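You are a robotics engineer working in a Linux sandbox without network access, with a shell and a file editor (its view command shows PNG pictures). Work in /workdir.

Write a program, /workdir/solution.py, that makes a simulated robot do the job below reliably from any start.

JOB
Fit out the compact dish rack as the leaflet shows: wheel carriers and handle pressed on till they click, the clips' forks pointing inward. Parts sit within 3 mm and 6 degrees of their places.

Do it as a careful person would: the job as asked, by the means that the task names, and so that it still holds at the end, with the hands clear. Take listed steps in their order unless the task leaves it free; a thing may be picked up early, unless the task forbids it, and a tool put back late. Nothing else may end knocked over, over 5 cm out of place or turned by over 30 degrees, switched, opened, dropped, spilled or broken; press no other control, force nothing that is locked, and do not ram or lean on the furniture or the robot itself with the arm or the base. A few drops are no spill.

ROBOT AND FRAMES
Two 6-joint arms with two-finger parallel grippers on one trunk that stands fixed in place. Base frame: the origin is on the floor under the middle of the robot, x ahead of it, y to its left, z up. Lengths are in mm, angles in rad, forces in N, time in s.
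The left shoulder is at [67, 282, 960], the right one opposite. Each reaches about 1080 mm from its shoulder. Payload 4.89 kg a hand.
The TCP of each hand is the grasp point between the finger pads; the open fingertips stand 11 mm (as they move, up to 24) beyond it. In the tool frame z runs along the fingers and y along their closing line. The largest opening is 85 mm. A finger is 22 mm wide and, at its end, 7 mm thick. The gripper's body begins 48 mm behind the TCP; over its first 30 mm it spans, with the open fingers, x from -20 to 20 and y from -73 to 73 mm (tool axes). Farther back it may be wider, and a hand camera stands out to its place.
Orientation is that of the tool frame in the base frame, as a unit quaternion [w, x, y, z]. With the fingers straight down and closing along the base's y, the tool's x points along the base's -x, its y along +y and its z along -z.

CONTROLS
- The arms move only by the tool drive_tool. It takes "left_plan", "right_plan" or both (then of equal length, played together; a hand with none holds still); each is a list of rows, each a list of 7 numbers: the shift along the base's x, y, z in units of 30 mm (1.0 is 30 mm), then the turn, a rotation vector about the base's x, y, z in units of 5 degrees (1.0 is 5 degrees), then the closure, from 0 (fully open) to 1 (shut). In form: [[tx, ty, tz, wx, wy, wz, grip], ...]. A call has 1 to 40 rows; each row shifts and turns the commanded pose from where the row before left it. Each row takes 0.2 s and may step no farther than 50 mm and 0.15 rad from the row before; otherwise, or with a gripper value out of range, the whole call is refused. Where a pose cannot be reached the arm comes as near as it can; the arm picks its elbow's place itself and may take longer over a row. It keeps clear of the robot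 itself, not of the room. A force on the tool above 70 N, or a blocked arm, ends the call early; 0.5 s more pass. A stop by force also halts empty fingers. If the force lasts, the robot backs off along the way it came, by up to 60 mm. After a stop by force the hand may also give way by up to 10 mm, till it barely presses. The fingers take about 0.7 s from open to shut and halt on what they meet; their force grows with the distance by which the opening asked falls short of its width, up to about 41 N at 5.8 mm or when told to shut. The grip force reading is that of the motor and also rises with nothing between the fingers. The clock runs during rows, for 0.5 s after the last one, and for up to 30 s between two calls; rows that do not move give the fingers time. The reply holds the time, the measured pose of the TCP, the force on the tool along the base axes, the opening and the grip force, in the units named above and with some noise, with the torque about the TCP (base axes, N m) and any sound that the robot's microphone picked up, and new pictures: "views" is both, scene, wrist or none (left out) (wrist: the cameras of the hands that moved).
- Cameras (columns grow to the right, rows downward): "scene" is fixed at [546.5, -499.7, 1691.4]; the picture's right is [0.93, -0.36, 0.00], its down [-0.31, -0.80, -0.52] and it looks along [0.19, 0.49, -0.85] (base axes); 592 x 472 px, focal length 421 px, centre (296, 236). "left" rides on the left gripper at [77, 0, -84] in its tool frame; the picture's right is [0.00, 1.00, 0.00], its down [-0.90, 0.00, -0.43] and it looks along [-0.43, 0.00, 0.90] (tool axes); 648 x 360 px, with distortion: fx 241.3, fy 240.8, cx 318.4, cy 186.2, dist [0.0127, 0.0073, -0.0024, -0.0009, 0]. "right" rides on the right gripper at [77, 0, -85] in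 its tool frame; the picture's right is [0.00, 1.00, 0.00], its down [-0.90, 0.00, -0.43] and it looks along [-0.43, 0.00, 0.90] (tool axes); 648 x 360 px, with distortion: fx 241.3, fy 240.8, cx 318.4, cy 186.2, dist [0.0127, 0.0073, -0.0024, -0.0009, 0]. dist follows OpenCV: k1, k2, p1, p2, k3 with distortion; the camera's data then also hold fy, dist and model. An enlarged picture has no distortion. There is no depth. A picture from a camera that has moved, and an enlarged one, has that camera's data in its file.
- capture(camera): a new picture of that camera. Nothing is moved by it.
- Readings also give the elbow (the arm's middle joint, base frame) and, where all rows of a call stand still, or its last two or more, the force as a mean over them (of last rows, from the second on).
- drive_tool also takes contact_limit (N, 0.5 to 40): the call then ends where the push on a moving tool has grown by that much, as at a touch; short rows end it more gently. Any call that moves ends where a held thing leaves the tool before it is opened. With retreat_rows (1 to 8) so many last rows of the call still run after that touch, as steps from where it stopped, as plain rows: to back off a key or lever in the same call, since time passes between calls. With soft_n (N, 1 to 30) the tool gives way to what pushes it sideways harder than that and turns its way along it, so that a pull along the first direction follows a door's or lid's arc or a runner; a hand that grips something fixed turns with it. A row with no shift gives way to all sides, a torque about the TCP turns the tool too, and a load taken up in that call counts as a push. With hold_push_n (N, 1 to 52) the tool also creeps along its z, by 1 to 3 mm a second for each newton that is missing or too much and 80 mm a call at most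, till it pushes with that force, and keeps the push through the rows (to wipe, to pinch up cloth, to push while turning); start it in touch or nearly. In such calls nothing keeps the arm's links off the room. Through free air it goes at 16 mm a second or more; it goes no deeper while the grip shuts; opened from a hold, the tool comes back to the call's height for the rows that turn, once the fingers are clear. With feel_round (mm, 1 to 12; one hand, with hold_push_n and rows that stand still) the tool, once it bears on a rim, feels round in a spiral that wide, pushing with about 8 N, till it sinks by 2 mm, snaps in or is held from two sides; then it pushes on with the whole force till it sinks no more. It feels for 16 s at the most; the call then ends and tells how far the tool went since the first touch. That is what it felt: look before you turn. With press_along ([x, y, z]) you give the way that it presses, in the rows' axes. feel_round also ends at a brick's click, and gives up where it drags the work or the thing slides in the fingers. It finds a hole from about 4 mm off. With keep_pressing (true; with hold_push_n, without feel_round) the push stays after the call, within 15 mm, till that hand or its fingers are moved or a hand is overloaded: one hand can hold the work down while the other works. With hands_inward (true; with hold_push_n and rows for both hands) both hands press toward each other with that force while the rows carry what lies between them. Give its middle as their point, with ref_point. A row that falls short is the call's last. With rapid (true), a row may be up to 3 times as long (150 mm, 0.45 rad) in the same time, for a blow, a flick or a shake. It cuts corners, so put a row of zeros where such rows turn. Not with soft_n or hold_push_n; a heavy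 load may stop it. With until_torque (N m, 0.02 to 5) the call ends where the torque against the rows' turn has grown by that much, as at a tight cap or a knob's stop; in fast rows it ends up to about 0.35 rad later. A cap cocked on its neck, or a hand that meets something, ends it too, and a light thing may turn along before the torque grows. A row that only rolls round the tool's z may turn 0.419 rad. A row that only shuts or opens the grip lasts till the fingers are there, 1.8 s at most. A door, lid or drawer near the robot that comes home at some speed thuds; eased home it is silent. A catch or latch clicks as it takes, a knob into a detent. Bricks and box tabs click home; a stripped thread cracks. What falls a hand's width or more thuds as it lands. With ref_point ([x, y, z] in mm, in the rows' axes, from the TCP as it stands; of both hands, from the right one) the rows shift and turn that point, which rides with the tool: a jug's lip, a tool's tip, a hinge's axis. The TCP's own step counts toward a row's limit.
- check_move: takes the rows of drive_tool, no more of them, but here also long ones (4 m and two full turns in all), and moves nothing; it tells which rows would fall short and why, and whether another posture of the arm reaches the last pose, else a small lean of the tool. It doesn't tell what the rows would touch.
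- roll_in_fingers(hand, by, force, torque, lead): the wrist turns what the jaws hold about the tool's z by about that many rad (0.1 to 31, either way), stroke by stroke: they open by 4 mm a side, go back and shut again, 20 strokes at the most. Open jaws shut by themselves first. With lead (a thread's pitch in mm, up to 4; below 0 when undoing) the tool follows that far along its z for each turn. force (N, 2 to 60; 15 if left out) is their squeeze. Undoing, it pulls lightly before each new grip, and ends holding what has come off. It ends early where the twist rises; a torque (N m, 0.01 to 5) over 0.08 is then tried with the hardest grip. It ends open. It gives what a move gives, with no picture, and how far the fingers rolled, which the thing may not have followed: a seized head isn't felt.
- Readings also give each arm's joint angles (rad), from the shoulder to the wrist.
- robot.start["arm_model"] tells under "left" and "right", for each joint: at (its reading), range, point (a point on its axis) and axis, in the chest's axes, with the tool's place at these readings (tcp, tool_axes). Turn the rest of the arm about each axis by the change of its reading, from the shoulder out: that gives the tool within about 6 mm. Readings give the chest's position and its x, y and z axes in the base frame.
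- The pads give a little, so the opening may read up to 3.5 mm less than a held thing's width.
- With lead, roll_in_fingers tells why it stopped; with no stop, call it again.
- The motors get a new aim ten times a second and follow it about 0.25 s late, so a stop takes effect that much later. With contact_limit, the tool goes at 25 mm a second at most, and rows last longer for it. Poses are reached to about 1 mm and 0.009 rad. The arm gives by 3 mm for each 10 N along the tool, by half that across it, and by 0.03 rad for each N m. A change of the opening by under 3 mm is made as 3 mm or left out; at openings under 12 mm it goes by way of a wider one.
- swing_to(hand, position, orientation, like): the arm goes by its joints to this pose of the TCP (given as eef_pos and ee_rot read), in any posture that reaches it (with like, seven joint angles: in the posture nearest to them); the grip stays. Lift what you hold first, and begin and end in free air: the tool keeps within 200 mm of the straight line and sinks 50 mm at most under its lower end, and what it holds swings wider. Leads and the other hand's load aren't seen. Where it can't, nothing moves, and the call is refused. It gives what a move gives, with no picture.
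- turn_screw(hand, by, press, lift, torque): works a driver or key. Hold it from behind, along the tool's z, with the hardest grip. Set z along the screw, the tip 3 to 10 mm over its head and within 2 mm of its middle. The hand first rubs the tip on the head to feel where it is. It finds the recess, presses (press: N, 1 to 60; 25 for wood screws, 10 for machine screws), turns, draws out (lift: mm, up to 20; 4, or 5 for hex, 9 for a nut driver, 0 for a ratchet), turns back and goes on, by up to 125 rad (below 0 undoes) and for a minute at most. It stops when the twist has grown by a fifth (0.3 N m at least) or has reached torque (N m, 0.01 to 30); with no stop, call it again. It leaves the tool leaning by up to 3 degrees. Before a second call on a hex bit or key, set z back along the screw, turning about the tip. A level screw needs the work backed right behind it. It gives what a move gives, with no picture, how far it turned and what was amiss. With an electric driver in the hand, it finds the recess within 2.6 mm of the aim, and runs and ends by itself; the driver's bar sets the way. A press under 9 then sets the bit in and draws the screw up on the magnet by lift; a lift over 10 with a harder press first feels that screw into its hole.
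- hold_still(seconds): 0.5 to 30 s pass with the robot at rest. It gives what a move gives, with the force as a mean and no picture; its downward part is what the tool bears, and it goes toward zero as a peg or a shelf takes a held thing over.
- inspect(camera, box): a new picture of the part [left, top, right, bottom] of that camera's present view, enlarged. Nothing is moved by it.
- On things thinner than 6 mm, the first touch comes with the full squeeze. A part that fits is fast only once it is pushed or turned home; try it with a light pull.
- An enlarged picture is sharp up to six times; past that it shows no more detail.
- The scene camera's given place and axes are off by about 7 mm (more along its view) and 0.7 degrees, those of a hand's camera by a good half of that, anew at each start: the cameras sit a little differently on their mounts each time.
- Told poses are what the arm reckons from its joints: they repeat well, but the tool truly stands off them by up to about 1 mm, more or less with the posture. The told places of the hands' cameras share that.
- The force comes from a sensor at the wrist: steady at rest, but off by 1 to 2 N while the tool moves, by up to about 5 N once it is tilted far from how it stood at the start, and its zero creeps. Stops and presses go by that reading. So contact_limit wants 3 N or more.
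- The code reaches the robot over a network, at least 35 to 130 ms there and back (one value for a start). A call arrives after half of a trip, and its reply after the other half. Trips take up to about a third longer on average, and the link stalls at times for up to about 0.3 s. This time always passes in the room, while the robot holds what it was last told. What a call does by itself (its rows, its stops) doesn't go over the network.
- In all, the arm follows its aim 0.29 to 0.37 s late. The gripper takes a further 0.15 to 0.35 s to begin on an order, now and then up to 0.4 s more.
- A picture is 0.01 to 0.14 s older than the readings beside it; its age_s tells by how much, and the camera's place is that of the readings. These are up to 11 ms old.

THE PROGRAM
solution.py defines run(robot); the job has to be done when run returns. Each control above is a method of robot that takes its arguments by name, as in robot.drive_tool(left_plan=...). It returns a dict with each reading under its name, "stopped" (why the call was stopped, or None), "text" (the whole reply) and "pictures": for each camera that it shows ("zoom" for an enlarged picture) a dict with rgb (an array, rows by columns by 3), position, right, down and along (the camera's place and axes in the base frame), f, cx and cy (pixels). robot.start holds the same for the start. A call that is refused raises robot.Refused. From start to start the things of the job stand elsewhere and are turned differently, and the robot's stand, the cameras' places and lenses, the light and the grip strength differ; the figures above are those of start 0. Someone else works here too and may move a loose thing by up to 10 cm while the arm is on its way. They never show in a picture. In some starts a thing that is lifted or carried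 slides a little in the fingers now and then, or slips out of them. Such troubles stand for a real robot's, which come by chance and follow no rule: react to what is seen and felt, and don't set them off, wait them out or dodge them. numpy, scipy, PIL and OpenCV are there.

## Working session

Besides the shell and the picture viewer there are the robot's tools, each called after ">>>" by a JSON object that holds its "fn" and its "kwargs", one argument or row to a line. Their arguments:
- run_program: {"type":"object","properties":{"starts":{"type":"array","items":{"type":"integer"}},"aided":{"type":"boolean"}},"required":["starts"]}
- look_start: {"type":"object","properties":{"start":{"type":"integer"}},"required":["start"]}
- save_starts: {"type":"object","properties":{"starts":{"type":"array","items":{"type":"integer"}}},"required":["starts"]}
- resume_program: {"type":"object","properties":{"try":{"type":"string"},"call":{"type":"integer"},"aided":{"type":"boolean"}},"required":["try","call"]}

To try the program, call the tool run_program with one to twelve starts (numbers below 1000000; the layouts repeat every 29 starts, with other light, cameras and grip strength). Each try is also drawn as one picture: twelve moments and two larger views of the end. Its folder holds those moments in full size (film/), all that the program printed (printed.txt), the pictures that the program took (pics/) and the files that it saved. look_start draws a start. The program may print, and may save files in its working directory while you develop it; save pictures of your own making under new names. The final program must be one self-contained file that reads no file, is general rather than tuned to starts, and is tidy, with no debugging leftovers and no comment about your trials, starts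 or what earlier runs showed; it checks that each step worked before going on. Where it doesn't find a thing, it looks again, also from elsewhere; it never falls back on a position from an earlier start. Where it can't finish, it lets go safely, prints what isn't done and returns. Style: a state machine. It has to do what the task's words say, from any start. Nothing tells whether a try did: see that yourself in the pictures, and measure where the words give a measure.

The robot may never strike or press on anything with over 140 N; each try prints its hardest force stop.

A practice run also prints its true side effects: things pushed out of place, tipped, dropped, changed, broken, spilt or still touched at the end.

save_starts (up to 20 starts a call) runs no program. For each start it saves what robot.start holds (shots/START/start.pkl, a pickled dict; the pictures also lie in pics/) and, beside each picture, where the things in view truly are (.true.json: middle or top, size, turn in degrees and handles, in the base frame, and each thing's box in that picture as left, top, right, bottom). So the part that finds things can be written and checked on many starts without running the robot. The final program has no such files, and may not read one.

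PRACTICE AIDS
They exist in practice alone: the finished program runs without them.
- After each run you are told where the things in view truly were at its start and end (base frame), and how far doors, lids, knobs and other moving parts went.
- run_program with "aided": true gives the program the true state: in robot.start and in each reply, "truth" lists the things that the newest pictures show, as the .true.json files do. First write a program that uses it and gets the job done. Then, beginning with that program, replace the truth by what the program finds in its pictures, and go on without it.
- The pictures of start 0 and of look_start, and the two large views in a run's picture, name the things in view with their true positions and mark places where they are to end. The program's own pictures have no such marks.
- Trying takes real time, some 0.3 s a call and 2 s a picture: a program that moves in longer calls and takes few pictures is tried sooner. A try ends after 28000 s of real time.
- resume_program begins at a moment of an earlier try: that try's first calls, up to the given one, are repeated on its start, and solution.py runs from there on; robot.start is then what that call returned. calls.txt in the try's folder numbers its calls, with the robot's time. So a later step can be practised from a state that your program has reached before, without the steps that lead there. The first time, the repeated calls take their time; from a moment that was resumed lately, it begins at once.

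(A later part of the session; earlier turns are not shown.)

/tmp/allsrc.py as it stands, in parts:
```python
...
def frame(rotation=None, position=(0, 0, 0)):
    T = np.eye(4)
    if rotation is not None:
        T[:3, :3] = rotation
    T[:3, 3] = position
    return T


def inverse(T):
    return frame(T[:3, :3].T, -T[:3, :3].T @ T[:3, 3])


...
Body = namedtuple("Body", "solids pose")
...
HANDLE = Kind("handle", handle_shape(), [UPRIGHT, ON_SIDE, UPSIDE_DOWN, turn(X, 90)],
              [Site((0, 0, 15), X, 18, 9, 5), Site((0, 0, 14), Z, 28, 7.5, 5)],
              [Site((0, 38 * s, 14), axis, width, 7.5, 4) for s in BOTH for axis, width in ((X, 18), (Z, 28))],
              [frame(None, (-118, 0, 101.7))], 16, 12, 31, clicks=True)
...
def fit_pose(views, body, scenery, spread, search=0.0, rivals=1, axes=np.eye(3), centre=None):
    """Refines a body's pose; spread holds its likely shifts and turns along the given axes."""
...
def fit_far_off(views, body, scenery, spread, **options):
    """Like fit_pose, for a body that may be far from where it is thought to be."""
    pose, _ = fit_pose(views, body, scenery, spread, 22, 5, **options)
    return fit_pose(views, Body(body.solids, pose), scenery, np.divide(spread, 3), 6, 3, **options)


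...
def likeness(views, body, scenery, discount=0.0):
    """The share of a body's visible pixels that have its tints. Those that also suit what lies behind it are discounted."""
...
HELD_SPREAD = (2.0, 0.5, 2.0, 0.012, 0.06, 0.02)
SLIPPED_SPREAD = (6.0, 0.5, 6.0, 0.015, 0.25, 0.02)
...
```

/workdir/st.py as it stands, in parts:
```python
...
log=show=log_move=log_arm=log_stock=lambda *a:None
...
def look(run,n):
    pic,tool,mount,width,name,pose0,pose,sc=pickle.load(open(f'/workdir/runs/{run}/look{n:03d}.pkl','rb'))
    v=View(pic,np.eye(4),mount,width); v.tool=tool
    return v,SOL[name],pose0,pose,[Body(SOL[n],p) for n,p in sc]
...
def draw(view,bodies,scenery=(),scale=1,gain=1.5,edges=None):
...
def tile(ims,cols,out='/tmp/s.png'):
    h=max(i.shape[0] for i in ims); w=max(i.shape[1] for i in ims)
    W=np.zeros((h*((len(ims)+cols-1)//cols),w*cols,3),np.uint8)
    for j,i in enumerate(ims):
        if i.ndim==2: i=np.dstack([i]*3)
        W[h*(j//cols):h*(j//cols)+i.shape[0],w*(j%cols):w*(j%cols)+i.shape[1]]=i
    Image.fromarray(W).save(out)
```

View /workdir/runs/025_start23/film.png

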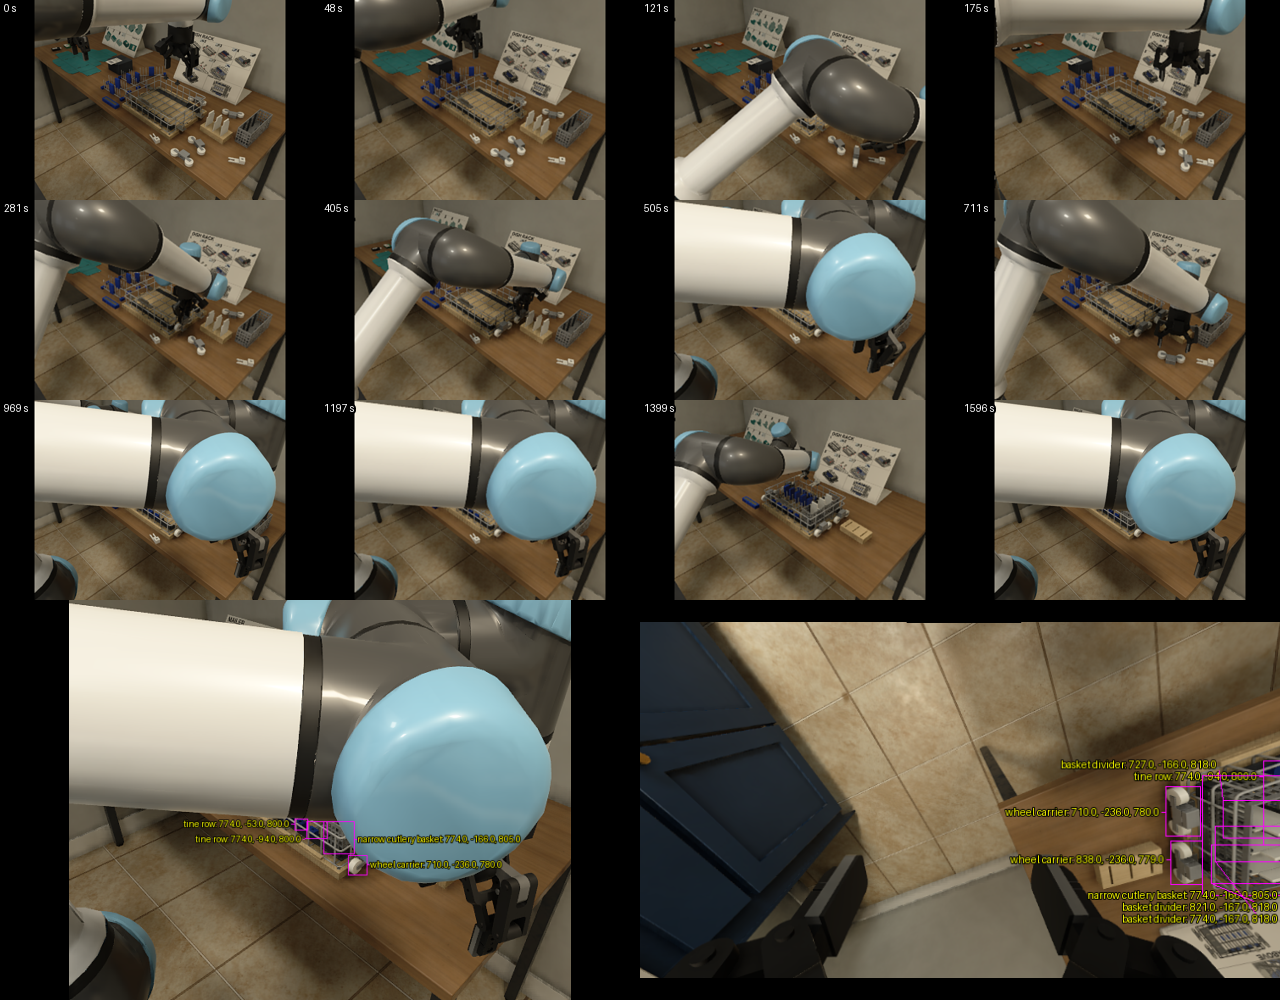

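```bash
cd /workdir && grep -c "HEARD snap" runs/025_*/log.txt | tr '\n' ' '; echo; grep "  fitted wheel" runs/025_start23/log.txt | tail -4; for s in 21 28 41 36 25; do echo "--- $s"; grep -v "odd \|  fitted\|aligned\|== " runs/025_start$s/log.txt | grep -A3 TROUBLE | grep -v stock | cut -c1-150;  grep -v "odd \|  fitted\|aligned\|== " runs/025_start$s/log.txt | grep -A1 TROUBLE | grep -o "\(whee\|hand\)\.r[^ ]*" | tr '\n' ' '; echo; done; echo ---40;  grep -v "odd \|  fitted\|aligned\|== " runs/025_start40/log.txt | awk '/MOVE handle/{f=1} f' | cut -c1-170; grep "odd\|fitted hand" runs/025_start40/log.txt | tail -5
```

```text
runs/025_start20/log.txt:5 runs/025_start21/log.txt:5 runs/025_start22/log.txt:5 runs/025_start23/log.txt:5 runs/025_start24/log.txt:5 runs/025_start25/log.txt:5 runs/025_start26/log.txt:5 runs/025_start27/log.txt:5 runs/025_start28/log.txt:5 runs/025_start36/log.txt:5 runs/025_start40/log.txt:5 runs/025_start41/log.txt:5 
[697]   fitted wheel carrier 3 0.8 0.78 468
[697]   fitted wheel carrier 1 1.1 0.8 282
[697]   fitted wheel carrier 0 1.9 0.84 293
[697]   fitted wheel carrier 2 0.8 0.76 268
--- 21
[98] TROUBLE the fingers missed the wheel carrier
[124] MOVE wheel carrier right r1(991,-313) > r1(745,-252) w36 tilt 15/15 cost 13.9
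[126]     look#11 wheel carrier shift [ 0.4   0.53 -0.47] rot [-0.01 -0.01  0.21] support 0.97 n 205
hand.r1(633,352)0.74 whee.r1(991,-313)0.70 whee.r1(965,-89)0.68 
--- 28
[119] TROUBLE the fingers missed the wheel carrier
[145] MOVE wheel carrier left r1(748,-289) > r0(638,452) w36 tilt 60/30 cost 8.3
[149]     look#15 wheel carrier shift [ 0.49 -1.48 -0.64] rot [ 0.01 -0.    0.2 ] support 0.97 n 208
whee.r1(748,-289)0.67 hand.r0(633,264)0.62 
--- 41
[411] TROUBLE the fingers missed the handle
[436] MOVE handle left r1(606,348) > r5(644,-278) w28 tilt 45/45 cost 12.5
[439]     look#70 handle shift [-0.73  0.08 -0.2 ] rot [ 0.01 -0.    0.03] support 0.99 n 210
hand.r1(606,348)0.71 
--- 36
[97] TROUBLE the fingers met something above the wheel carrier
[122] MOVE wheel carrier left r1(585,-178) > r1(674,457) w36 tilt 15/15 cost 12.0
[126]     look#11 wheel carrier shift [-0.75 -0.76 -0.08] rot [0.   0.02 0.02] support 0.98 n 202
hand.r4(656,316)0.69 whee.r1(768,-249)0.60 whee.r1(585,-178)0.57 
--- 25
[180] TROUBLE the fingers met something above the wheel carrier
[204] MOVE wheel carrier right r1(969,28) > r1(969,-51) w0 tilt 30/30 cost 18.4
[206]     look#21 wheel carrier shift [ 0.35  0.45 -0.85] rot [0.01 0.03 0.21] support 0.99 n 175
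whee.r1(969,28)0.72 hand.r1(618,311)0.60 
---40
[377] MOVE handle left r0(633,287) > S0 w18 tilt 0/0 cost 1.8
[380]     look#66 handle shift [0.14 0.32 0.14] rot [ 0.01  0.   -0.27] support 0.92 n 109
[385]     down off [-0.21  0.08  0.12] 0.3deg F [ 0.1 -0.4  0.1] M [0.07 0.01 0.  ] w 28.5  
[386]     shut off [-0.21  0.08  0.22] 0.3deg F [ 0.1 -0.3  0.2] M [ 0.08  0.03 -0.01] w 18.0  
[389]     look#67 handle shift [-0.21 -6.92 -6.59] rot [-0.39  0.01 -0.6 ] support 0.95 n 58
[390]     look#68 rack shift [-0.01 -0.4  -1.36] rot [ 0.03  0.11 -0.16] support 0.78 n 907
[394]     in off [-0.38  0.53 10.62] 0.2deg F [ 0.  -0.1  1.3] M [ 0.01 -0.01  0.  ] w 18.0 contact 
[399]     probe off [-0.08  1.93 10.22] 0.9deg F [-0.4 -0.1  1.2] M [-0.02 -0.01 -0.03] w 18.0 contact 
[404]     probe off [ 0.02 -0.97 10.12] 0.3deg F [-0.2 -0.4  1.2] M [ 0.01 -0.01 -0.01] w 18.0 contact 
[409]     probe off [ 1.02 -0.17 10.02] 0.5deg F [-0.4 -0.1  1.5] M [-0.01  0.   -0.02] w 18.0 contact 
[414]     probe off [-1.28  0.23 10.52] 0.3deg F [ 0.4 -0.9  1.1] M [ 0.07  0.   -0.01] w 18.0 contact 
[417]     probe off [0.32 3.33 9.72] 0.3deg F [-0.2 -0.3  1.4] M [ 0.02  0.01 -0.02] w 18.0 contact 
[418]     pressed off [0.32 3.43 9.72] 0.5deg F [-0.4  0.5  4.3] M [-0.02  0.08 -0.02] w 18.0  
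[419]     pressed off [0.32 3.53 9.62] 0.8deg F [-1.8  2.1 10.1] M [-0.16  0.07 -0.06] w 18.0  
[420]     pressed off [0.32 3.53 9.52] 0.9deg F [-2.9  2.8 14.1] M [-0.21  0.11 -0.09] w 18.0  
[421]     pressed off [0.42 3.93 9.02] 1.2deg F [-4.2  4.3 19.1] M [-0.34  0.15 -0.12] w 18.0  
[422]     pressed off [0.82 4.23 8.02] 1.1deg F [-4.5  5.2 22.1] M [-0.32  0.2  -0.22] w 18.0  
[423]     pressed off [0.92 4.83 4.82] 1.1deg F [-5.1  6.  19.4] M [-0.33  0.13 -0.15] w 18.0  
[424]     pressed off [0.82 4.63 2.42] 1.0deg F [-3.4  7.4 20.4] M [-0.29  0.14 -0.1 ] w 18.0  
[425]     pressed off [0.92 4.53 2.32] 0.9deg F [-5.   8.3 24.6] M [-0.22  0.16 -0.12] w 18.0  
[426]     pressed off [0.92 4.43 2.32] 0.9deg F [-6.3  8.8 30.8] M [-0.1   0.24 -0.12] w 18.0  
[427]     pressed off [0.92 4.33 2.32] 0.7deg F [-7.1  9.2 34.8] M [-0.05  0.26 -0.1 ] w 18.0  
[428]     pressed off [0.92 4.33 2.32] 0.6deg F [-7.1  7.1 40.3] M [ 0.    0.22 -0.07] w 18.0  
[429]     pressed off [0.92 4.23 2.22] 0.6deg F [-7.5  7.5 44.3] M [ 0.05  0.29 -0.1 ] w 18.0  
[430]     pressed off [ 1.12  3.73 -0.08] 0.5deg F [-8.1  5.6 45.5] M [ 0.22  0.25 -0.08] w 18.0  
[431]     pressed off [ 1.02  3.33 -2.28] 0.5deg F [-8.   5.4 45. ] M [ 0.24  0.21 -0.05] w 18.0  
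[432]     pressed off [ 1.22  2.63 -9.38] 0.5deg F [-7.   1.3 35.6] M [ 0.3   0.11 -0.03] w 18.0  
[433]     eased off [ 1.32  2.83 -9.38] 0.3deg F [-2.7 -0.6  0.8] M [ 0.01  0.02 -0.04] w 18.0  
[440]     pushed off [-0.88  0.01 15.79] 0.1deg F [-0.3 -0.4  1.6] M [0.08 0.   0.  ] w 0.0 contact 
[441]     pressed off [-0.98  0.01 15.59] 0.2deg F [-1.9  0.2  6.2] M [ 0.04 -0.01 -0.02] w 0.0  
[442]     pressed off [-0.38  0.11 15.69] 0.3deg F [-3.3 -0.1 10.3] M [-0.01  0.01 -0.01] w 0.0  
[443]     pressed off [-0.48  0.11 15.59] 0.4deg F [-4.   1.7 16. ] M [-0.01  0.06 -0.03] w 0.0  
[444]     pressed off [-0.48  0.11 15.49] 0.4deg F [-4.4  2.1 20. ] M [-0.03  0.1  -0.03] w 0.0  
[445]     pressed off [-0.48  0.11 15.49] 0.6deg F [-5.6  3.1 25.9] M [-0.07  0.1  -0.02] w 0.0  
[446]     pressed off [-0.38  0.11 15.39] 0.7deg F [-6.4  3.8 29.7] M [-0.11  0.11  0.  ] w 0.0  
[447]     pressed off [-0.48  0.21 15.39] 0.9deg F [-6.4  2.3 33.2] M [-0.22  0.12  0.01] w 0.0  
[448]     pressed off [-0.18  0.21 15.29] 1.0deg F [-7.4  3.1 39.4] M [-0.26  0.15  0.  ] w 0.0  
[449]     pressed off [-0.18  0.21 15.29] 1.1deg F [-8.2  3.7 42.8] M [-0.29  0.18  0.01] w 0.0  
[450]     pressed off [-0.08  0.31 15.19] 1.2deg F [-9.4  4.5 48.8] M [-0.31  0.25  0.03] w 0.0  
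[451]     pressed off [ 0.02  0.31 15.19] 1.3deg F [-10.2   5.1  52.7] M [-0.35  0.29  0.06] w 0.0  
[452]     eased off [ 0.32  0.31 15.79] 1.2deg F [-0.9  0.   3. ] M [ 0.   -0.04 -0.01] w 0.0  
[455]     look#69 handle shift [ 2.75  0.96 -0.32] rot [-0.09  0.31  1.58] support 0.88 n 110
[476] stock {} hand.r0^(662,3)0.60
[476] MOVE handle left r0(662,3) > r0(732,244) w18 tilt 16/16 cost 1.3
[479]     look#70 handle shift [-0.94  1.1   0.03] rot [-0.51 -0.27  0.12] support 0.72 n 80
[484]     down off [-0.02  0.76  0.07] 0.3deg F [ 0.4 -1.2  0.4] M [0.15 0.06 0.06] w 33.5  
[485]     shut off [-0.42  1.06 -0.93] 2.0deg F [ 1.8 -1.9  0.1] M [-0.14  0.91 -0.16] w 19.5  
[489] TROUBLE the left hand was stopped as it rose
[513] stock {} hand.r0^(655,3)0.55
[513] MOVE handle left r0(655,3) > r0(733,247) w18 tilt 0/0 cost 0.8
[516]     look#71 handle shift [-0.41  0.08 -0.65] rot [-0.07 -0.13  0.46] support 0.99 n 112
[519]     down off [-0.05  0.1   0.13] 0.2deg F [ 0.  -0.7  0.5] M [ 0.09  0.01 -0.01] w 26.5  
[520]     shut off [0.45 0.1  0.33] 0.3deg F [2.6 0.9 1.7] M [-0.07 -0.07  0.04] w 18.0  
[524]     look#72 handle shift [-1.21 -0.22 -0.16] rot [ 0.15 -0.47  0.02] support 0.99 n 88
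[526]     set off [ 0.16 -0.11 -2.25] 0.1deg F [-0.1 -0.5  1.1] M [ 0.08 -0.04  0.  ] w 18.0 contact 
[550] stock {} hand.r0(738,246)0.77
[550] MOVE handle left r0(738,246) > S0 w18 tilt 0/0 cost 1.8
[553]     look#73 handle shift [ 0.36  1.81 -0.45] rot [-0.    0.01  0.13] support 0.98 n 108
[558]     down off [-0.16  0.47 -0.02] 0.5deg F [-0.3 -0.4  0.1] M [ 0.06 -0.02  0.  ] w 28.5  
[559]     shut off [-0.16  0.47  0.08] 0.5deg F [0.1 0.  0.2] M [ 0.02  0.02 -0.01] w 18.0  
[562]     look#74 handle shift [ 0.11 -2.51 -0.58] rot [0.23 0.03 0.15] support 1.00 n 57
[563]     look#75 rack shift [ 1.38  0.82 -1.45] rot [ 0.03  0.08 -0.01] support 0.80 n 904
[567]     in off [ 0.49 -0.44  1.06] 0.1deg F [-0.7  0.1  6.1] M [ 0.17 -0.01 -0.03] w 18.0  
[568]     pressed off [ 0.59 -0.54  0.86] 0.2deg F [-2.2  0.9 10.3] M [ 0.13  0.03 -0.07] w 18.0  
[569]     HEARD snap None
[569]     pressed off [ 0.39 -0.44 -0.34] 0.3deg F [-3.2  1.4 14.7] M [ 0.25  0.09 -0.05] w 18.0  snap
[570]     eased off [ 0.39 -0.54 -0.34] 0.3deg F [ 0.  -0.6  0.2] M [ 0.08  0.   -0.01] w 18.0  
[574]     look#76 handle shift [ 0.08 -0.5  -0.44] rot [0.07 0.03 0.25] support 0.94 n 108
[595] stock {} 
[597] real time 4932 cpu 314 robot time 1298.1 1304.6
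[513]   odd handle [648.  19. 900.] 0.63 168 0.38 -85.1
[513]   odd handle [642.  24. 906.] 0.6 184 0.38 -89.9
[513]   odd handle [648.  30. 890.] 0.56 223 0.33 -74.9
[513]   odd handle [654.  20. 880.] 0.48 244 0.31 -70.4
[595]   fitted handle 0 3.3 0.78 427
```

```bash
cd /workdir && cat > t59.py <<'E'
from st import *
ims=[]
for n in (67,74):
    v,sol,p0,p,sc=look('025_start40',n)
    ims+=[draw(v,[Body(sol,p0)],sc,1,edges=True),draw(v,[Body(sol,p)],sc,1,edges=True)]
    print(inverse(v.tool)@p0, inverse(v.tool)@p, v.rgb.shape)
tile(ims,2)
E
OMP_NUM_THREADS=1 python3 t59.py; cat src/d_view.py
```

```text
[[-0.    1.    0.01  0.67]
 [ 1.    0.    0.    1.14]
 [ 0.    0.01 -1.   30.99]
 [ 0.    0.    0.    1.  ]] [[-0.01  1.    0.01 -6.35]
 [ 1.    0.01  0.    0.88]
 [ 0.    0.01 -1.   37.58]
 [ 0.    0.    0.    1.  ]] (359, 648, 3)
[[-0.01  1.   -0.01  1.24]
 [ 1.    0.01 -0.   -0.08]
 [-0.   -0.01 -1.   30.53]
 [ 0.    0.    0.    1.  ]] [[-0.    1.   -0.01 -1.2 ]
 [ 1.    0.   -0.    0.01]
 [-0.   -0.01 -1.   31.13]
 [ 0.    0.    0.    1.  ]] (359, 648, 3)


# ---------------------------------------------------------------- fitting outlines to pictures

# Rough warmth and lightness of each surface: they tell which way an edge runs.
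TINTS = {"table": (0.65, 0.0), "wood": (0.42, 0.7), "white": (0.08, 1.05), "wire": (0.02, 0.55),
         "steel": (0.05, 0.4), "grey": (0.0, 0.25), "dark": (0.0, -0.55), "black": (0.05, -1.6),
         "blue": (-1.2, -0.4), "pale": (0.1, 0.85), "hole": (0.2, 0.0), "slot": (-1.2, -1.6)}


def warmth_of(rgb):
    return (rgb[..., 0] - rgb[..., 2]) / rgb.mean(axis=-1)


def light_of(rgb):
    return np.log(rgb.mean(axis=-1))


class View:
    """A picture without distortion, and the pose of the camera that took it."""

    def __init__(self, picture, told_mount, mount, width):
        axes = np.array([picture["right"], picture["down"], picture["along"]], float).T
        self.tool = frame(Rotation.from_matrix(axes).as_matrix(), picture["position"]) @ inverse(told_mount)
        self.mount, self.finger_solids = mount, finger_shape(width)
        self.focal = float(picture["f"])
        self.centre = np.array([picture["cx"], picture["cy"]], float) - 0.5
        self.rgb = cv2.GaussianBlur(np.array(picture["rgb"][..., :3], np.float32), (0, 0), 0.7) + 5.0
        self.size = np.array(self.rgb.shape[1::-1])

    @property
    def pose(self):
        return self.tool @ self.mount

    @property
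    def fingers(self):
        return Body(self.finger_solids, self.tool)

    @property
    def eye(self):
        return self.pose[:3, 3]

    def masks(self):
        """How much each pixel looks like each kind of surface, from 0 to 255, judged against the table's colour."""
        red, green, blue = np.moveaxis(np.log(self.rgb), -1, 0)
        warm, leafy, light = red - blue, green - (red + blue) / 2, (red + green + blue) / 3
        brown = warm > max(0.5, np.quantile(warm, 0.97) - 0.22)
        warm = warm - (np.median(warm[brown]) if brown.mean() > 0.02 else 0.75)
        light = light - np.median(light[brown] if brown.mean() > 0.02 else light)
        plain = ramp(warm, -0.3, -0.45) * ramp(warm, -1.15, -0.95)
        bluish = ramp(warm, -0.9, -1.15) * ramp(leafy, 0.15, 0.05)
        table = ramp(warm - 0.3 * np.maximum(light - 0.3, 0), -0.36, -0.22)
        masks = {"table": table, "timber": ramp(warm, -0.5, -0.38), "blue": bluish, "steel": 1 - bluish, "wire": plain,
                 "wood": ramp(warm, -0.52, -0.42) * ramp(warm, -0.08, -0.18) * ramp(light, 0.0, 0.3),
                 "white": plain * ramp(light, 0.35, 0.7), "grey": plain * ramp(light, 1.05, 0.75),
                 "dark": plain * ramp(light, 0.7, 0.3), "pale": ramp(warm, -0.2, -0.35) * ramp(light, -0.2, 0.1), "hole": ramp(light, 1.0, 0.5), "slot": ramp(light, -0.6, -1.1),
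                 "seen": np.ones_like(table)}
        clear = ~self.silhouette([self.fingers], 4.0)
        return {name: (255 * mask * clear).astype(np.uint8) for name, mask in masks.items()}

    def project(self, points):
        q = (np.asarray(points, float) - self.eye) @ self.pose[:3, :3]
        depth = np.maximum(q[..., 2], 1.0)
        return self.focal * q[..., :2] / depth[..., None] + self.centre, depth

    def rays(self, pixels):
        return unit(np.column_stack([(pixels - self.centre) / self.focal, np.ones(len(pixels))]) @ self.pose[:3, :3].T)

    def holds(self, pixels, border=0):
        return np.all((pixels >= border) & (pixels <= self.size - 1 - border), axis=-1)

    def colours(self, pixels):
        return cv2.remap(self.rgb, pixels.astype(np.float32), None, cv2.INTER_LINEAR, borderMode=cv2.BORDER_REPLICATE)

    def silhouette(self, bodies, grow=0.0):
        """Mask of the pixels that the bodies, grown by so many mm, cover."""
        mask = np.zeros(self.size[::-1], np.uint8)
        for body in bodies:
            for solid in body.solids:
                pixels, depth = self.project(apply(body.pose, solid.corners))
                if depth.min() > 5:
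                    hull = cv2.convexHull(np.clip(pixels, -9000, 9000).round().astype(np.int32))
                    cv2.fillConvexPoly(mask, hull, 1)
                    width = int(2 * (solid.radius + grow) * self.focal / depth.mean())
                    cv2.polylines(mask, [hull], True, 1, min(max(width, 1), 200))
        return mask > 0


def outline(view, body, scenery):
    """Visible points on the outlines of a body's solids: place, outward normal, expected contrast."""
    found = [np.zeros((0, 7))]
    for index, solid in enumerate(body.solids):
        corners = apply(body.pose, solid.corners)
        pixels, depth = view.project(corners)
        if not solid.traced or depth.min() < 15:
            continue
        hull = cv2.convexHull(pixels.astype(np.float32), returnPoints=False).ravel()
        ends = np.roll(hull, -1)
        spacing = np.clip(2.5 * view.focal / depth.mean(), 4.0, 8.0)
        marks = np.r_[0, np.cumsum(np.linalg.norm(pixels[ends] - pixels[hull], axis=1))]
        stations = np.arange(spacing / 2, marks[-1], max(spacing, marks[-1] / 600))
        if len(corners) == 8:
            short = (np.diff(marks) > 3) & (np.diff(marks) < 3 * spacing)
            stations = np.r_[stations, (marks[:-1] + np.outer((0.35, 0.5, 0.65), np.diff(marks)))[:, short].ravel()]
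        edge = np.searchsorted(marks, stations) - 1
        along = corners[ends[edge]] - corners[hull[edge]]
        points = corners[hull[edge]] + along * ((stations - marks[edge]) / np.diff(marks)[edge])[:, None]
        normals = unit(np.cross(along, points - view.eye))
        found.append(np.column_stack([points + solid.radius * normals, normals, np.full(len(edge), index)]))
    found = np.concatenate(found)
    found = found[view.holds(view.project(found[:, :3])[0], 4)]
    points, normals, owner = found[:, :3], found[:, 3:6], found[:, 6].astype(int)
    distance = np.linalg.norm(points - view.eye, axis=1)
    step = np.maximum(0.7, 1.2 * distance / view.focal)[:, None]
    inner, inner_owner = first_hit(body, view.eye, unit(points - 0.3 * normals - view.eye))
    seen = (inner_owner == owner) | (inner > distance - 0.5)
    behind, backdrop = np.full(len(points), np.inf), np.tile(TINTS["table"], (len(points), 1))
    outer_rays = unit(points + step * normals - view.eye)
    for other in [body, *scenery]:
        hit, which = first_hit(other, view.eye, outer_rays)
        nearer = hit < behind
        behind[nearer] = hit[nearer]
        backdrop[nearer] = np.array([TINTS[s.tint] for s in other.solids])[which[nearer]]
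    contrast = backdrop - np.array([TINTS[s.tint] for s in body.solids])[owner]
    contrast *= np.abs(contrast) > (0.2, 0.6)
    seen &= contrast.any(axis=1) & (behind > distance - 2.5)
    return points[seen], normals[seen], contrast[seen]


def edge_strengths(view, points, normals, contrast, span):
    """Edges of the expected sense across each outline point, pixel by pixel up to span either way."""
    pixels = view.project(points)[0]
    across = unit(view.project(points + 0.1 * normals)[0] - pixels)
    line = pixels[:, None] + np.arange(-span - 2, span + 3)[:, None] * across[:, None]
    sideways = (across[:, ::-1] * (1, -1))[:, None]
    rgb = np.mean([view.colours(line + offset * sideways) for offset in (-1.5, 0, 1.5)], axis=0)
    warmth, light = warmth_of(rgb), light_of(rgb)
    warmer = (warmth[:, 4:] - warmth[:, :-4]) * np.sign(contrast[:, :1]) / np.sqrt(np.abs(contrast[:, :1]) + 1e-6)
    lighter = (light[:, 4:] - light[:, :-4]) * np.sign(contrast[:, 1:])
    agrees = np.maximum(ramp(warmer, 0.02, 0.2), ramp(lighter, 0.05, 0.45))
    slope = np.linalg.norm(rgb[:, 3:-1] - rgb[:, 1:-3], axis=2)
    peak = np.zeros(slope.shape, bool)
    peak[:, 1:-1] = (slope[:, 1:-1] >= slope[:, 2:]) & (slope[:, 1:-1] > slope[:, :-2])
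    before, after = np.roll(slope, 1, axis=1), np.roll(slope, -1, axis=1)
    places = np.arange(-span, span + 1) + np.clip((before - after) / np.minimum(2 * (before - 2 * slope + after), -1e-6), -0.5, 0.5)
    sharpness = slope / rgb[:, 2:-2].mean(axis=2)
    return across, places, peak * agrees * ramp(sharpness, 0.03, 0.12) * (0.6 + 0.4 * slope / slope.max(axis=1, keepdims=True).clip(1e-6))


def best_guesses(strengths, slopes, count):
    """Searches widely for a few unlike sets of values whose shifts of the outline meet the most edges."""
    random = np.random.default_rng(0)
    sample = random.permutation(len(slopes))[:700]
    strengths, slopes = strengths[sample], slopes[sample]
    span, size = strengths.shape[1] // 2, slopes.shape[1]
    guesses = np.zeros((1, size))
    for scatter, kept in ((1.4, 30), (0.4, 30), (0.13, count)):
        blur = max(1.0, 0.22 * scatter * np.linalg.norm(slopes, axis=1).mean())
        bell = np.exp(-0.5 * ((np.arange(2 * span + 1)[:, None] - np.arange(2 * span + 1)) / blur) ** 2)
        near = np.minimum(strengths @ bell, 1.0)
        guesses = np.concatenate([guesses, guesses[np.arange(1500) % len(guesses)] + scatter * random.normal(size=(1500, size))])
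        shifts = guesses @ slopes.T
        at = np.clip(np.rint(shifts).astype(int) + span, 0, 2 * span)
        merit = near[np.arange(len(slopes)), at].mean(axis=1) - 0.003 * (guesses ** 2).sum(axis=1)
        left, best = np.argsort(-merit)[:300], []
        while len(left) and len(best) < kept:
            best.append(left[0])
            left = left[np.abs(shifts[left] - shifts[left[0]]).max(axis=1) > 3.0 * (count > 1)]
        guesses = guesses[best]
    return guesses


Term = namedtuple("Term", "view solids pose_of scenery")
Edges = namedtuple("Edges", "places strengths slopes noise")


class Fit(namedtuple("Fit", "values support count")):
    """Support is the share of the count of outline points that have an edge on them."""

    def lead_over(self, other):
        """By how much more outline is borne out than in the other fit, as a share."""
        return ((self.support - 0.5) * self.count - (other.support - 0.5) * other.count) / max(other.count, 1)


def edges_near(terms, values, spread, reach):
    """The edges within so many mm of the outline points, and how those points move with the values."""
    traces = []
    for view, solids, pose_of, scenery in terms:
        points, normals, contrast = outline(view, Body(solids, pose_of(values)), scenery)
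        if len(points):
            traces.append((view, pose_of, points, normals, contrast, view.focal / view.project(points)[1]))
    if not traces:
        return None
    scale = np.concatenate([trace[-1] for trace in traces])
    span = int(np.clip(reach * np.quantile(scale, 0.8) + 3, 4, 110))
    rows = []
    for view, pose_of, points, normals, contrast, _ in traces:
        across, places, strengths = edge_strengths(view, points, normals, contrast, span)
        local = apply(inverse(pose_of(values)), points)
        moved = np.array([view.project(apply(pose_of(values + nudge), local))[0] for nudge in [0, *np.diag(1e-3 * spread)]])
        rows.append((places, strengths, 1e3 * ((moved[1:] - moved[0]) * across).sum(axis=2).T))
    return Edges(*map(np.concatenate, zip(*rows)), 0.7 + 0.25 * scale)


def pulled(edges, values, spread, step, slacks):
    """The fit after the outline has been drawn onto the nearest edges, beginning with this step."""
    if edges is None:
        return Fit(values, 0.0, 0)
    places, strengths, slopes, noise = edges
    index = np.arange(len(noise))
    for slack in slacks:
        merit = strengths / (1 + ((places - (slopes @ step)[:, None]) / (slack * noise)[:, None]) ** 2) ** 2
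        best = merit.argmax(axis=1)
        weight = merit[index, best] / noise ** 2 / 4
        normal = slopes.T @ (slopes * weight[:, None]) + np.eye(len(spread))
        step = np.linalg.solve(normal, slopes.T @ (weight * places[index, best]) - values / spread)
    on_edge = np.abs(places[index, best] - slopes @ step) < 1.3 * noise
    return Fit(values + step * spread, float(np.mean(on_edge * ramp(strengths[index, best], 0.05, 0.3))), len(noise))


def fit_outlines(terms, spread, search=0.0, rivals=1):
    """Finds the values that best lay each term's solids, at pose_of(values), on its picture's edges.

    The values are expected within spread of zero; the outline may start up to search mm off.
    So many rival guesses are followed up.
    """
    spread = np.asarray(spread, float)
    zero, loose, tight = 0 * spread, (2.5, 1.7, 1.2, 1.0), (1.2, 1.0, 1.0)
    edges = edges_near(terms, zero, spread, search) if search else None
    fits = []
    for guess in [zero] if edges is None else best_guesses(edges.strengths, edges.slopes, rivals):
        fit = pulled(edges, zero, spread, guess, loose if rivals == 1 else tight)
        for reach, slacks in ((3.0, loose if rivals == 1 else tight), (1.5, tight)):
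            fit = pulled(edges_near(terms, fit.values, spread, reach), fit.values, spread, zero, slacks)
        fits.append(fit)
    return max(fits, key=lambda fit: fit.lead_over(fits[0]) - 0.003 * np.sum((fit.values / spread) ** 2))


def fit_pose(views, body, scenery, spread, search=0.0, rivals=1, axes=np.eye(3), centre=None):
    """Refines a body's pose; spread holds its likely shifts and turns along the given axes."""
    centre = middle_of(body) if centre is None else centre
    views = [v for v in views if len(views) == 1 or v.holds(v.project(centre)[0], -v.size[1] / 2)]

    def pose_of(values):
        return twist(np.r_[axes @ values[:3], axes @ values[3:]], centre) @ body.pose

    fit = fit_outlines([Term(v, body.solids, pose_of, [v.fingers, *scenery]) for v in views], spread, search, rivals)
    return pose_of(fit.values), fit


def fit_far_off(views, body, scenery, spread, **options):
    """Like fit_pose, for a body that may be far from where it is thought to be."""
    pose, _ = fit_pose(views, body, scenery, spread, 22, 5, **options)
    return fit_pose(views, Body(body.solids, pose), scenery, np.divide(spread, 3), 6, 3, **options)


def mark_evidence(views, body, marks, scenery):
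    """How much the views speak for these dark lines on a body; negative where its surface is plain there."""
    evidence = 0.0
    for view, (middle, along, across) in itertools.product(views, marks):
        grid = apply(body.pose, middle + np.linspace(-1, 1, 5)[:, None, None] * along + np.linspace(-1, 1, 11)[:, None] * across)
        pixels, ways = view.project(grid)[0], (grid - view.eye).reshape(-1, 3)
        hits = np.min([first_hit(other, view.eye, unit(ways))[0] for other in (body, view.fingers, *scenery)], axis=0)
        area = cv2.contourArea(pixels[[0, 0, -1, -1], [0, -1, -1, 0]].astype(np.float32))
        width = area / max(np.linalg.norm(pixels[0, 5] - pixels[-1, 5]), 1.0)
        if view.holds(pixels).all() and width > 5 and np.all(hits > np.linalg.norm(ways, axis=1) - 1):
            light = light_of(view.colours(pixels)).mean(axis=0)
            evidence += np.clip(min(light[:3].max(), light[-3:].max()) - light[2:-2].min(), 0, 0.4) - 0.12
    return evidence


def likeness(views, body, scenery, discount=0.0):
    """The share of a body's visible pixels that have its tints. Those that also suit what lies behind it are discounted."""
    shares = [np.zeros(1)]
    for view in views:
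        rows, columns = np.nonzero(view.silhouette([body]) & (view.masks["seen"] > 0))
        stride = len(rows) // 400 + 1
        rows, columns = rows[::stride], columns[::stride]
        rays = view.rays(np.column_stack([columns, rows]))

        def suits(other, which):
            return np.array([view.masks[solid.tint][rows, columns] for solid in other.solids])[which, np.arange(len(rows))] / 255

        distance, which = first_hit(body, view.eye, rays)
        behind, backdrop = np.full(len(rows), np.inf), view.masks["table"][rows, columns] / 255
        for other in scenery:
            hit, part = first_hit(other, view.eye, rays)
            behind, backdrop = np.minimum(hit, behind), np.where(hit < behind, suits(other, part), backdrop)
        shares.append((suits(body, which) * (1 - discount * backdrop))[distance < behind])
    return np.concatenate(shares).mean()


def calibrate(views, finger_view, rack=None):
    """Corrects the camera's mount in views from one hand, by its fingers and by the rack; returns the rack's pose."""
    def rack_at(values):
        return twist(values[6:], rack[:3, 3]) @ rack

    def term(view, solids, pose_of, scenery):
        return Term(view, solids, lambda values: view.pose @ inverse(view.pose @ twist(values[:6])) @ pose_of(values), scenery)

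    terms = [term(finger_view, finger_view.finger_solids, lambda values: finger_view.tool, [])]
    if rack is None:
        fit = fit_outlines(terms, [4, 4, 8, 0.001, 0.001, 0.007], 18)
    else:
        fit = fit_outlines(3 * terms + [term(view, RACK, rack_at, [view.fingers]) for view in views],
                           [2, 2, 3, 0.008, 0.008, 0.006, 3, 3, 2, 0.002, 0.002, 0.01])
    for view in (finger_view, *views):
        view.mount = view.mount @ twist(fit.values[:6])
    return None if rack is None else rack_at(fit.values), fit
```

View /tmp/s.png

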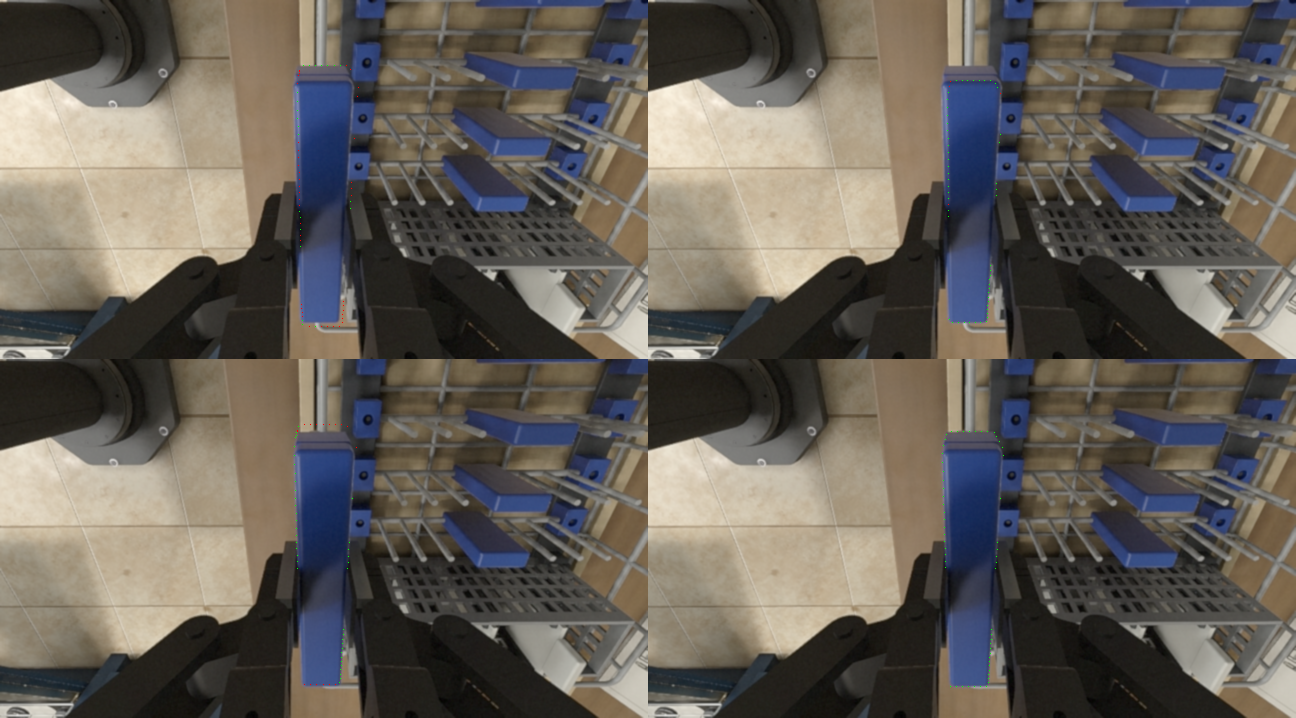

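```bash
cd /workdir && cat > t60.py <<'E'
from st import *
import re,os
def held_looks(kindname):
    for f in sorted(glob.glob('runs/0[12]*_start*/log.txt')):
        run=f.split('/')[1]
        if int(run[:3])<16: continue
        st=None
        for line in open(f):
            m=re.search(r'== (\w+)',line)
            if m: st=m.group(1)
            m=re.search(r'look#(\d+) '+kindname+' shift',line)
            if m and st=='carry': yield run,int(m.group(1))
if __name__=='__main__':
  for run,n in held_looks('handle'):
    v,sol,p0,p,sc=look(run,n); kind=HANDLE
    body, axes = Body(kind.solids, p0), {"axes": v.tool[:3, :3], "centre": v.tool[:3, 3]}
    pose, fit = fit_pose([v], body, sc, HELD_SPREAD, 10, 5, **axes)
    slid = [fit_far_off([v], Body(kind.solids, body.pose @ frame(None, slide * Y)), sc, SLIPPED_SPREAD, **axes) for slide in range(-60, 61, 20)]
    allf=[(pose, fit), *slid]
    lk=[likeness([v], Body(kind.solids, T), sc) for T,f in allf]
    merits=[f.support*l*(f.count>30) for (T,f),l in zip(allf,lk)]
    b=1+np.argmax(merits[1:]); d=lambda T:(inverse(p0)@T)[:3,3].round(1)
    print(run[:3],run[9:],n,d(pose),'s%.2f l%.2f n%d'%(fit.support,lk[0],fit.count),'|' ,*((d(allf[b][0]),'s%.2f l%.2f n%d'%(allf[b][1].support,lk[b],allf[b][1].count),'WINS' if merits[b]>merits[0]+0.13 else '') if merits[b]>merits[0]+0.03 else ()),flush=True)
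E
OMP_NUM_THREADS=1 timeout 570 python3 t60.py
```

```text
016 14 66 [ 0.2  1.  -0.5] s0.99 l0.97 n146 |
016 14 68 [-0.6  0.2  0.1] s0.86 l0.92 n57 | [-0.8 -0.4  0.5] s1.00 l0.92 n55 
016 15 84 [ 0.3 -0.7  0.1] s0.86 l0.92 n76 |
016 15 86 [ 0.8 -3.2  2.2] s0.73 l0.79 n61 | [ 0.5 -5.   3.1] s0.85 l0.78 n60 
016 5 72 [0.1 0.1 0.1] s1.00 l0.96 n146 |
016 5 74 [-0.7 -0.2  0.6] s0.95 l0.97 n61 |
016 6 73 [-0.6 -1.   0.1] s0.99 l0.97 n145 |
016 6 75 [0.7 0.2 0.2] s0.98 l0.99 n64 |
016 8 67 [0.3 0.  0.7] s0.84 l0.95 n79 | [-9.2 -1.4  0.5] s0.90 l0.97 n71 
016 8 69 [-0.4 -0.   0.1] s0.97 l0.96 n72 |
016 9 73 [0.5 0.5 0. ] s0.60 l0.79 n74 | [ 0.7  0.1 -3.4] s0.72 l0.82 n74 
017 17 72 [ 3.9  0.3 -0.1] s0.91 l0.94 n66 |
017 17 75 [ 0.6 -0.3 -1.7] s0.77 l0.74 n63 | [ 0.6 -3.2  0.4] s0.84 l0.75 n65 
017 17 77 [-0.1 -1.8  1.3] s0.86 l0.75 n65 |
017 2 78 [ 0.6 -1.1 -0.5] s0.75 l0.86 n77 |
017 2 80 [-0.6  0.   0.4] s0.97 l0.92 n65 |
019 13 69 [ 0.6 -0.4 -1.5] s0.98 l0.97 n128 |
019 13 71 [ 1.4 -0.1 -0.5] s1.00 l0.98 n133 |
019 13 73 [0.5 1.2 0.6] s0.96 l0.85 n49 | [0.5 0.8 1.3] s1.00 l0.85 n45 
019 16 77 [ 1.2 -1.   0.2] s0.87 l0.94 n76 |
019 16 79 [-0.2  0.8  0.2] s0.98 l0.96 n55 |
019 18 85 [-0.4  1.1 -0.8] s0.94 l0.82 n52 | [-0.4 -2.7 -4.1] s0.95 l0.87 n55 
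019 19 78 [-0.2 -1.3 -0.1] s0.51 l0.68 n82 | [  0.5  -0.4 -15.8] s0.81 l0.76 n68 WINS
019 19 79 [ 1.1 -1.  -1.8] s0.95 l0.79 n82 | [ 1.3 -4.3 -3.7] s0.95 l0.84 n76 
019 3 69 [ 0.5  0.1 -0.4] s1.00 l0.93 n145 |
019 3 71 [ 0.3  0.3 -1.3] s0.96 l0.95 n50 |
019 7 69 [ 0.5  1.3 -0. ] s1.00 l0.95 n146 |
019 7 71 [-0.4 -0.4 -0.3] s0.68 l0.61 n57 | [-0.8 56.2 -8.2] s0.90 l0.99 n75 WINS
019 7 73 [-0.2 -0.9 -1. ] s0.77 l0.60 n57 | [ 0.2 56.5 -7.3] s0.97 l0.99 n75 WINS
019 7 75 [-0.1 -0.6 -0.7] s0.72 l0.59 n57 | [ 0.5 58.  -6.2] s0.97 l0.99 n72 WINS
020 29 72 [-0.6  0.8 -1.1] s0.90 l0.82 n63 | [-0.7  0.6 -1.4] s0.96 l0.81 n69 
020 34 71 [0.2 0.6 0.1] s0.99 l0.91 n149 |
020 34 73 [-0.5  0.2  0.3] s0.92 l0.92 n60 | [-0.  -0.2 -2.4] s0.91 l0.99 n69 
020 35 67 [0.  1.6 0.1] s0.88 l0.82 n178 |
020 35 69 [ 0.5 -0.1 -1.4] s0.91 l0.92 n54 |
020 39 66 [-0.1 -4.  -0.4] s0.55 l0.67 n64 | [  0.3  -6.1 -10.2] s0.78 l0.71 n65 WINS
020 39 67 [ 0.1 -0.3  0.5] s0.69 l0.66 n64 | [ 0.5  4.7 -8.5] s0.97 l0.77 n68 WINS
020 39 68 [ 0.4  1.7 -0.1] s0.95 l0.99 n63 |
020 39 70 [-1.1  0.5 -0.3] s0.98 l0.94 n57 |
020 47 82 [-0.8  0.9  0.3] s0.91 l0.70 n66 | [-1.1 -0.2 -1.2] s0.93 l0.72 n71 
020 7 69 [0.7 1.6 0. ] s1.00 l0.94 n146 |
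020 7 71 [-0.5  0.  -0.1] s0.90 l0.87 n58 |
021 1 73 [-0.2  0.  -0.6] s0.96 l0.79 n57 | [ 0.2 -7.3 -3.6] s0.94 l0.92 n52 
021 11 66 [0.8 0.3 0.3] s0.73 l0.82 n60 | [ 1.1 -0.1  4.2] s0.90 l0.78 n64 
022 13 75 [ 5.3 -0.6 -0.4] s0.85 l0.91 n68 | [ 5.9 -1.5 -0.3] s0.89 l0.93 n65 
022 13 77 [ 0.9 -0.1  0.3] s0.97 l0.96 n36 |
022 13 79 [ 0.1  0.4 -1.2] s0.98 l0.77 n52 | [ 0.3 -7.4 -3.8] s0.92 l0.90 n55 
022 16 83 [ 1.4  0.3 -0.6] s0.98 l0.92 n147 |
022 16 85 [ 0.4 -0.  -0.6] s0.93 l0.83 n60 |
022 3 84 [-0.7 -0.2  0.3] s1.00 l0.97 n146 |
022 3 86 [-0.5  1.4  0.2] s0.95 l0.96 n56 |
022 4 80 [ 0.2  0.5 -0.1] s0.84 l0.92 n78 |
022 4 82 [0.3 2.5 0.2] s1.00 l0.87 n58 |
022 8 71 [ 0.2 -0.1 -0.5] s0.82 l0.92 n76 |
022 8 73 [ 0.3 -2.4  0.3] s0.88 l0.79 n63 |
023 30 71 [ 0.1 -1.2 -1.3] s0.97 l0.79 n63 | [-0.1 -8.9 -5.6] s0.90 l0.91 n62 
023 32 69 [0.5 0.5 0.9] s0.99 l0.91 n145 |
023 32 71 [-0.7 -0.5 -1.3] s1.00 l0.97 n59 |
023 33 69 [-0.6 -0.   0. ] s0.99 l0.94 n134 |
023 33 71 [-0.4  0.1 -0.2] s0.98 l0.91 n61 |
023 37 63 [-0.8 -1.9 -0.1] s0.74 l0.83 n74 | [ 6.3 -1.7 -0. ] s0.87 l0.83 n69 
023 37 65 [-0.5  1.1 -0.7] s0.77 l0.82 n61 | [-0.5 -0.3 -3.8] s0.86 l0.84 n60 
023 38 75 [-0.1  0.1 -0.8] s1.00 l0.78 n53 |
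024 31 55 [ 0.  -1.  -0.2] s0.82 l0.90 n78 | [ 9.  -0.  -0.1] s0.86 l0.91 n69 
024 31 57 [ 0.5 -1.7  0.7] s0.75 l0.79 n65 |
025 20 75 [ 0.2 -0.4 -2.4] s0.95 l0.78 n69 | [ 0.  -6.6 -5.5] s0.94 l0.89 n63 
025 21 72 [-0.2 -0.6 -0.3] s1.00 l0.97 n144 |
025 21 74 [ 0.3 -0.5 -0.9] s1.00 l0.81 n55 |
025 22 73 [-0.6  1.3 -4.1] s1.00 l0.94 n94 |
025 23 84 [-0.5 -1.7 -0.2] s0.76 l0.90 n76 | [ 8.5 -1.3 -0.1] s0.84 l0.92 n69 
025 23 86 [-0.6  0.2 -1.7] s0.88 l0.84 n64 |
025 24 71 [ 0.4  2.3 -3.6] s0.97 l0.78 n66 |
025 25 81 [-0.   0.3  0.1] s0.84 l0.93 n74 |
025 25 83 [ 0.8 -1.3 -0.2] s0.75 l0.73 n59 | [ 0.5 -4.4  0.6] s0.80 l0.74 n66 
025 26 82 [ 0.7 -1.2 -1.4] s0.61 l0.77 n69 | [ 1.2 -2.1 -2.7] s0.87 l0.79 n70 WINS
025 27 76 [-1.6  0.   1.1] s0.97 l0.91 n149 |
025 27 78 [-0.6 -2.3 -0.5] s0.80 l0.95 n75 |
025 28 66 [ 0.5  2.  -1.6] s0.69 l0.77 n72 | [ 0.5  1.5 -3.3] s0.79 l0.78 n78 
025 36 72 [-0.9 -0.5  0.5] s0.99 l0.93 n144 |
025 36 74 [-0.8 -0.5 -0. ] s0.59 l0.80 n64 | [-0.9 -1.8 -5.9] s0.69 l0.83 n61 
025 40 67 [-0.8  0.1 -0.8] s0.82 l0.82 n57 | [-0.2 -7.  -6.6] s0.95 l0.91 n58 WINS
025 40 72 [-0.1 -1.  -0.4] s0.99 l0.99 n88 |
025 40 74 [ 0.1 -2.4 -0.6] s1.00 l0.82 n57 | [ 0.4 -8.7 -2.3] s0.93 l0.94 n55 
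025 41 71 [0.  1.  0.6] s0.99 l0.96 n134 |
025 41 73 [-0.7 -0.8 -0.1] s0.97 l0.90 n60 |
```

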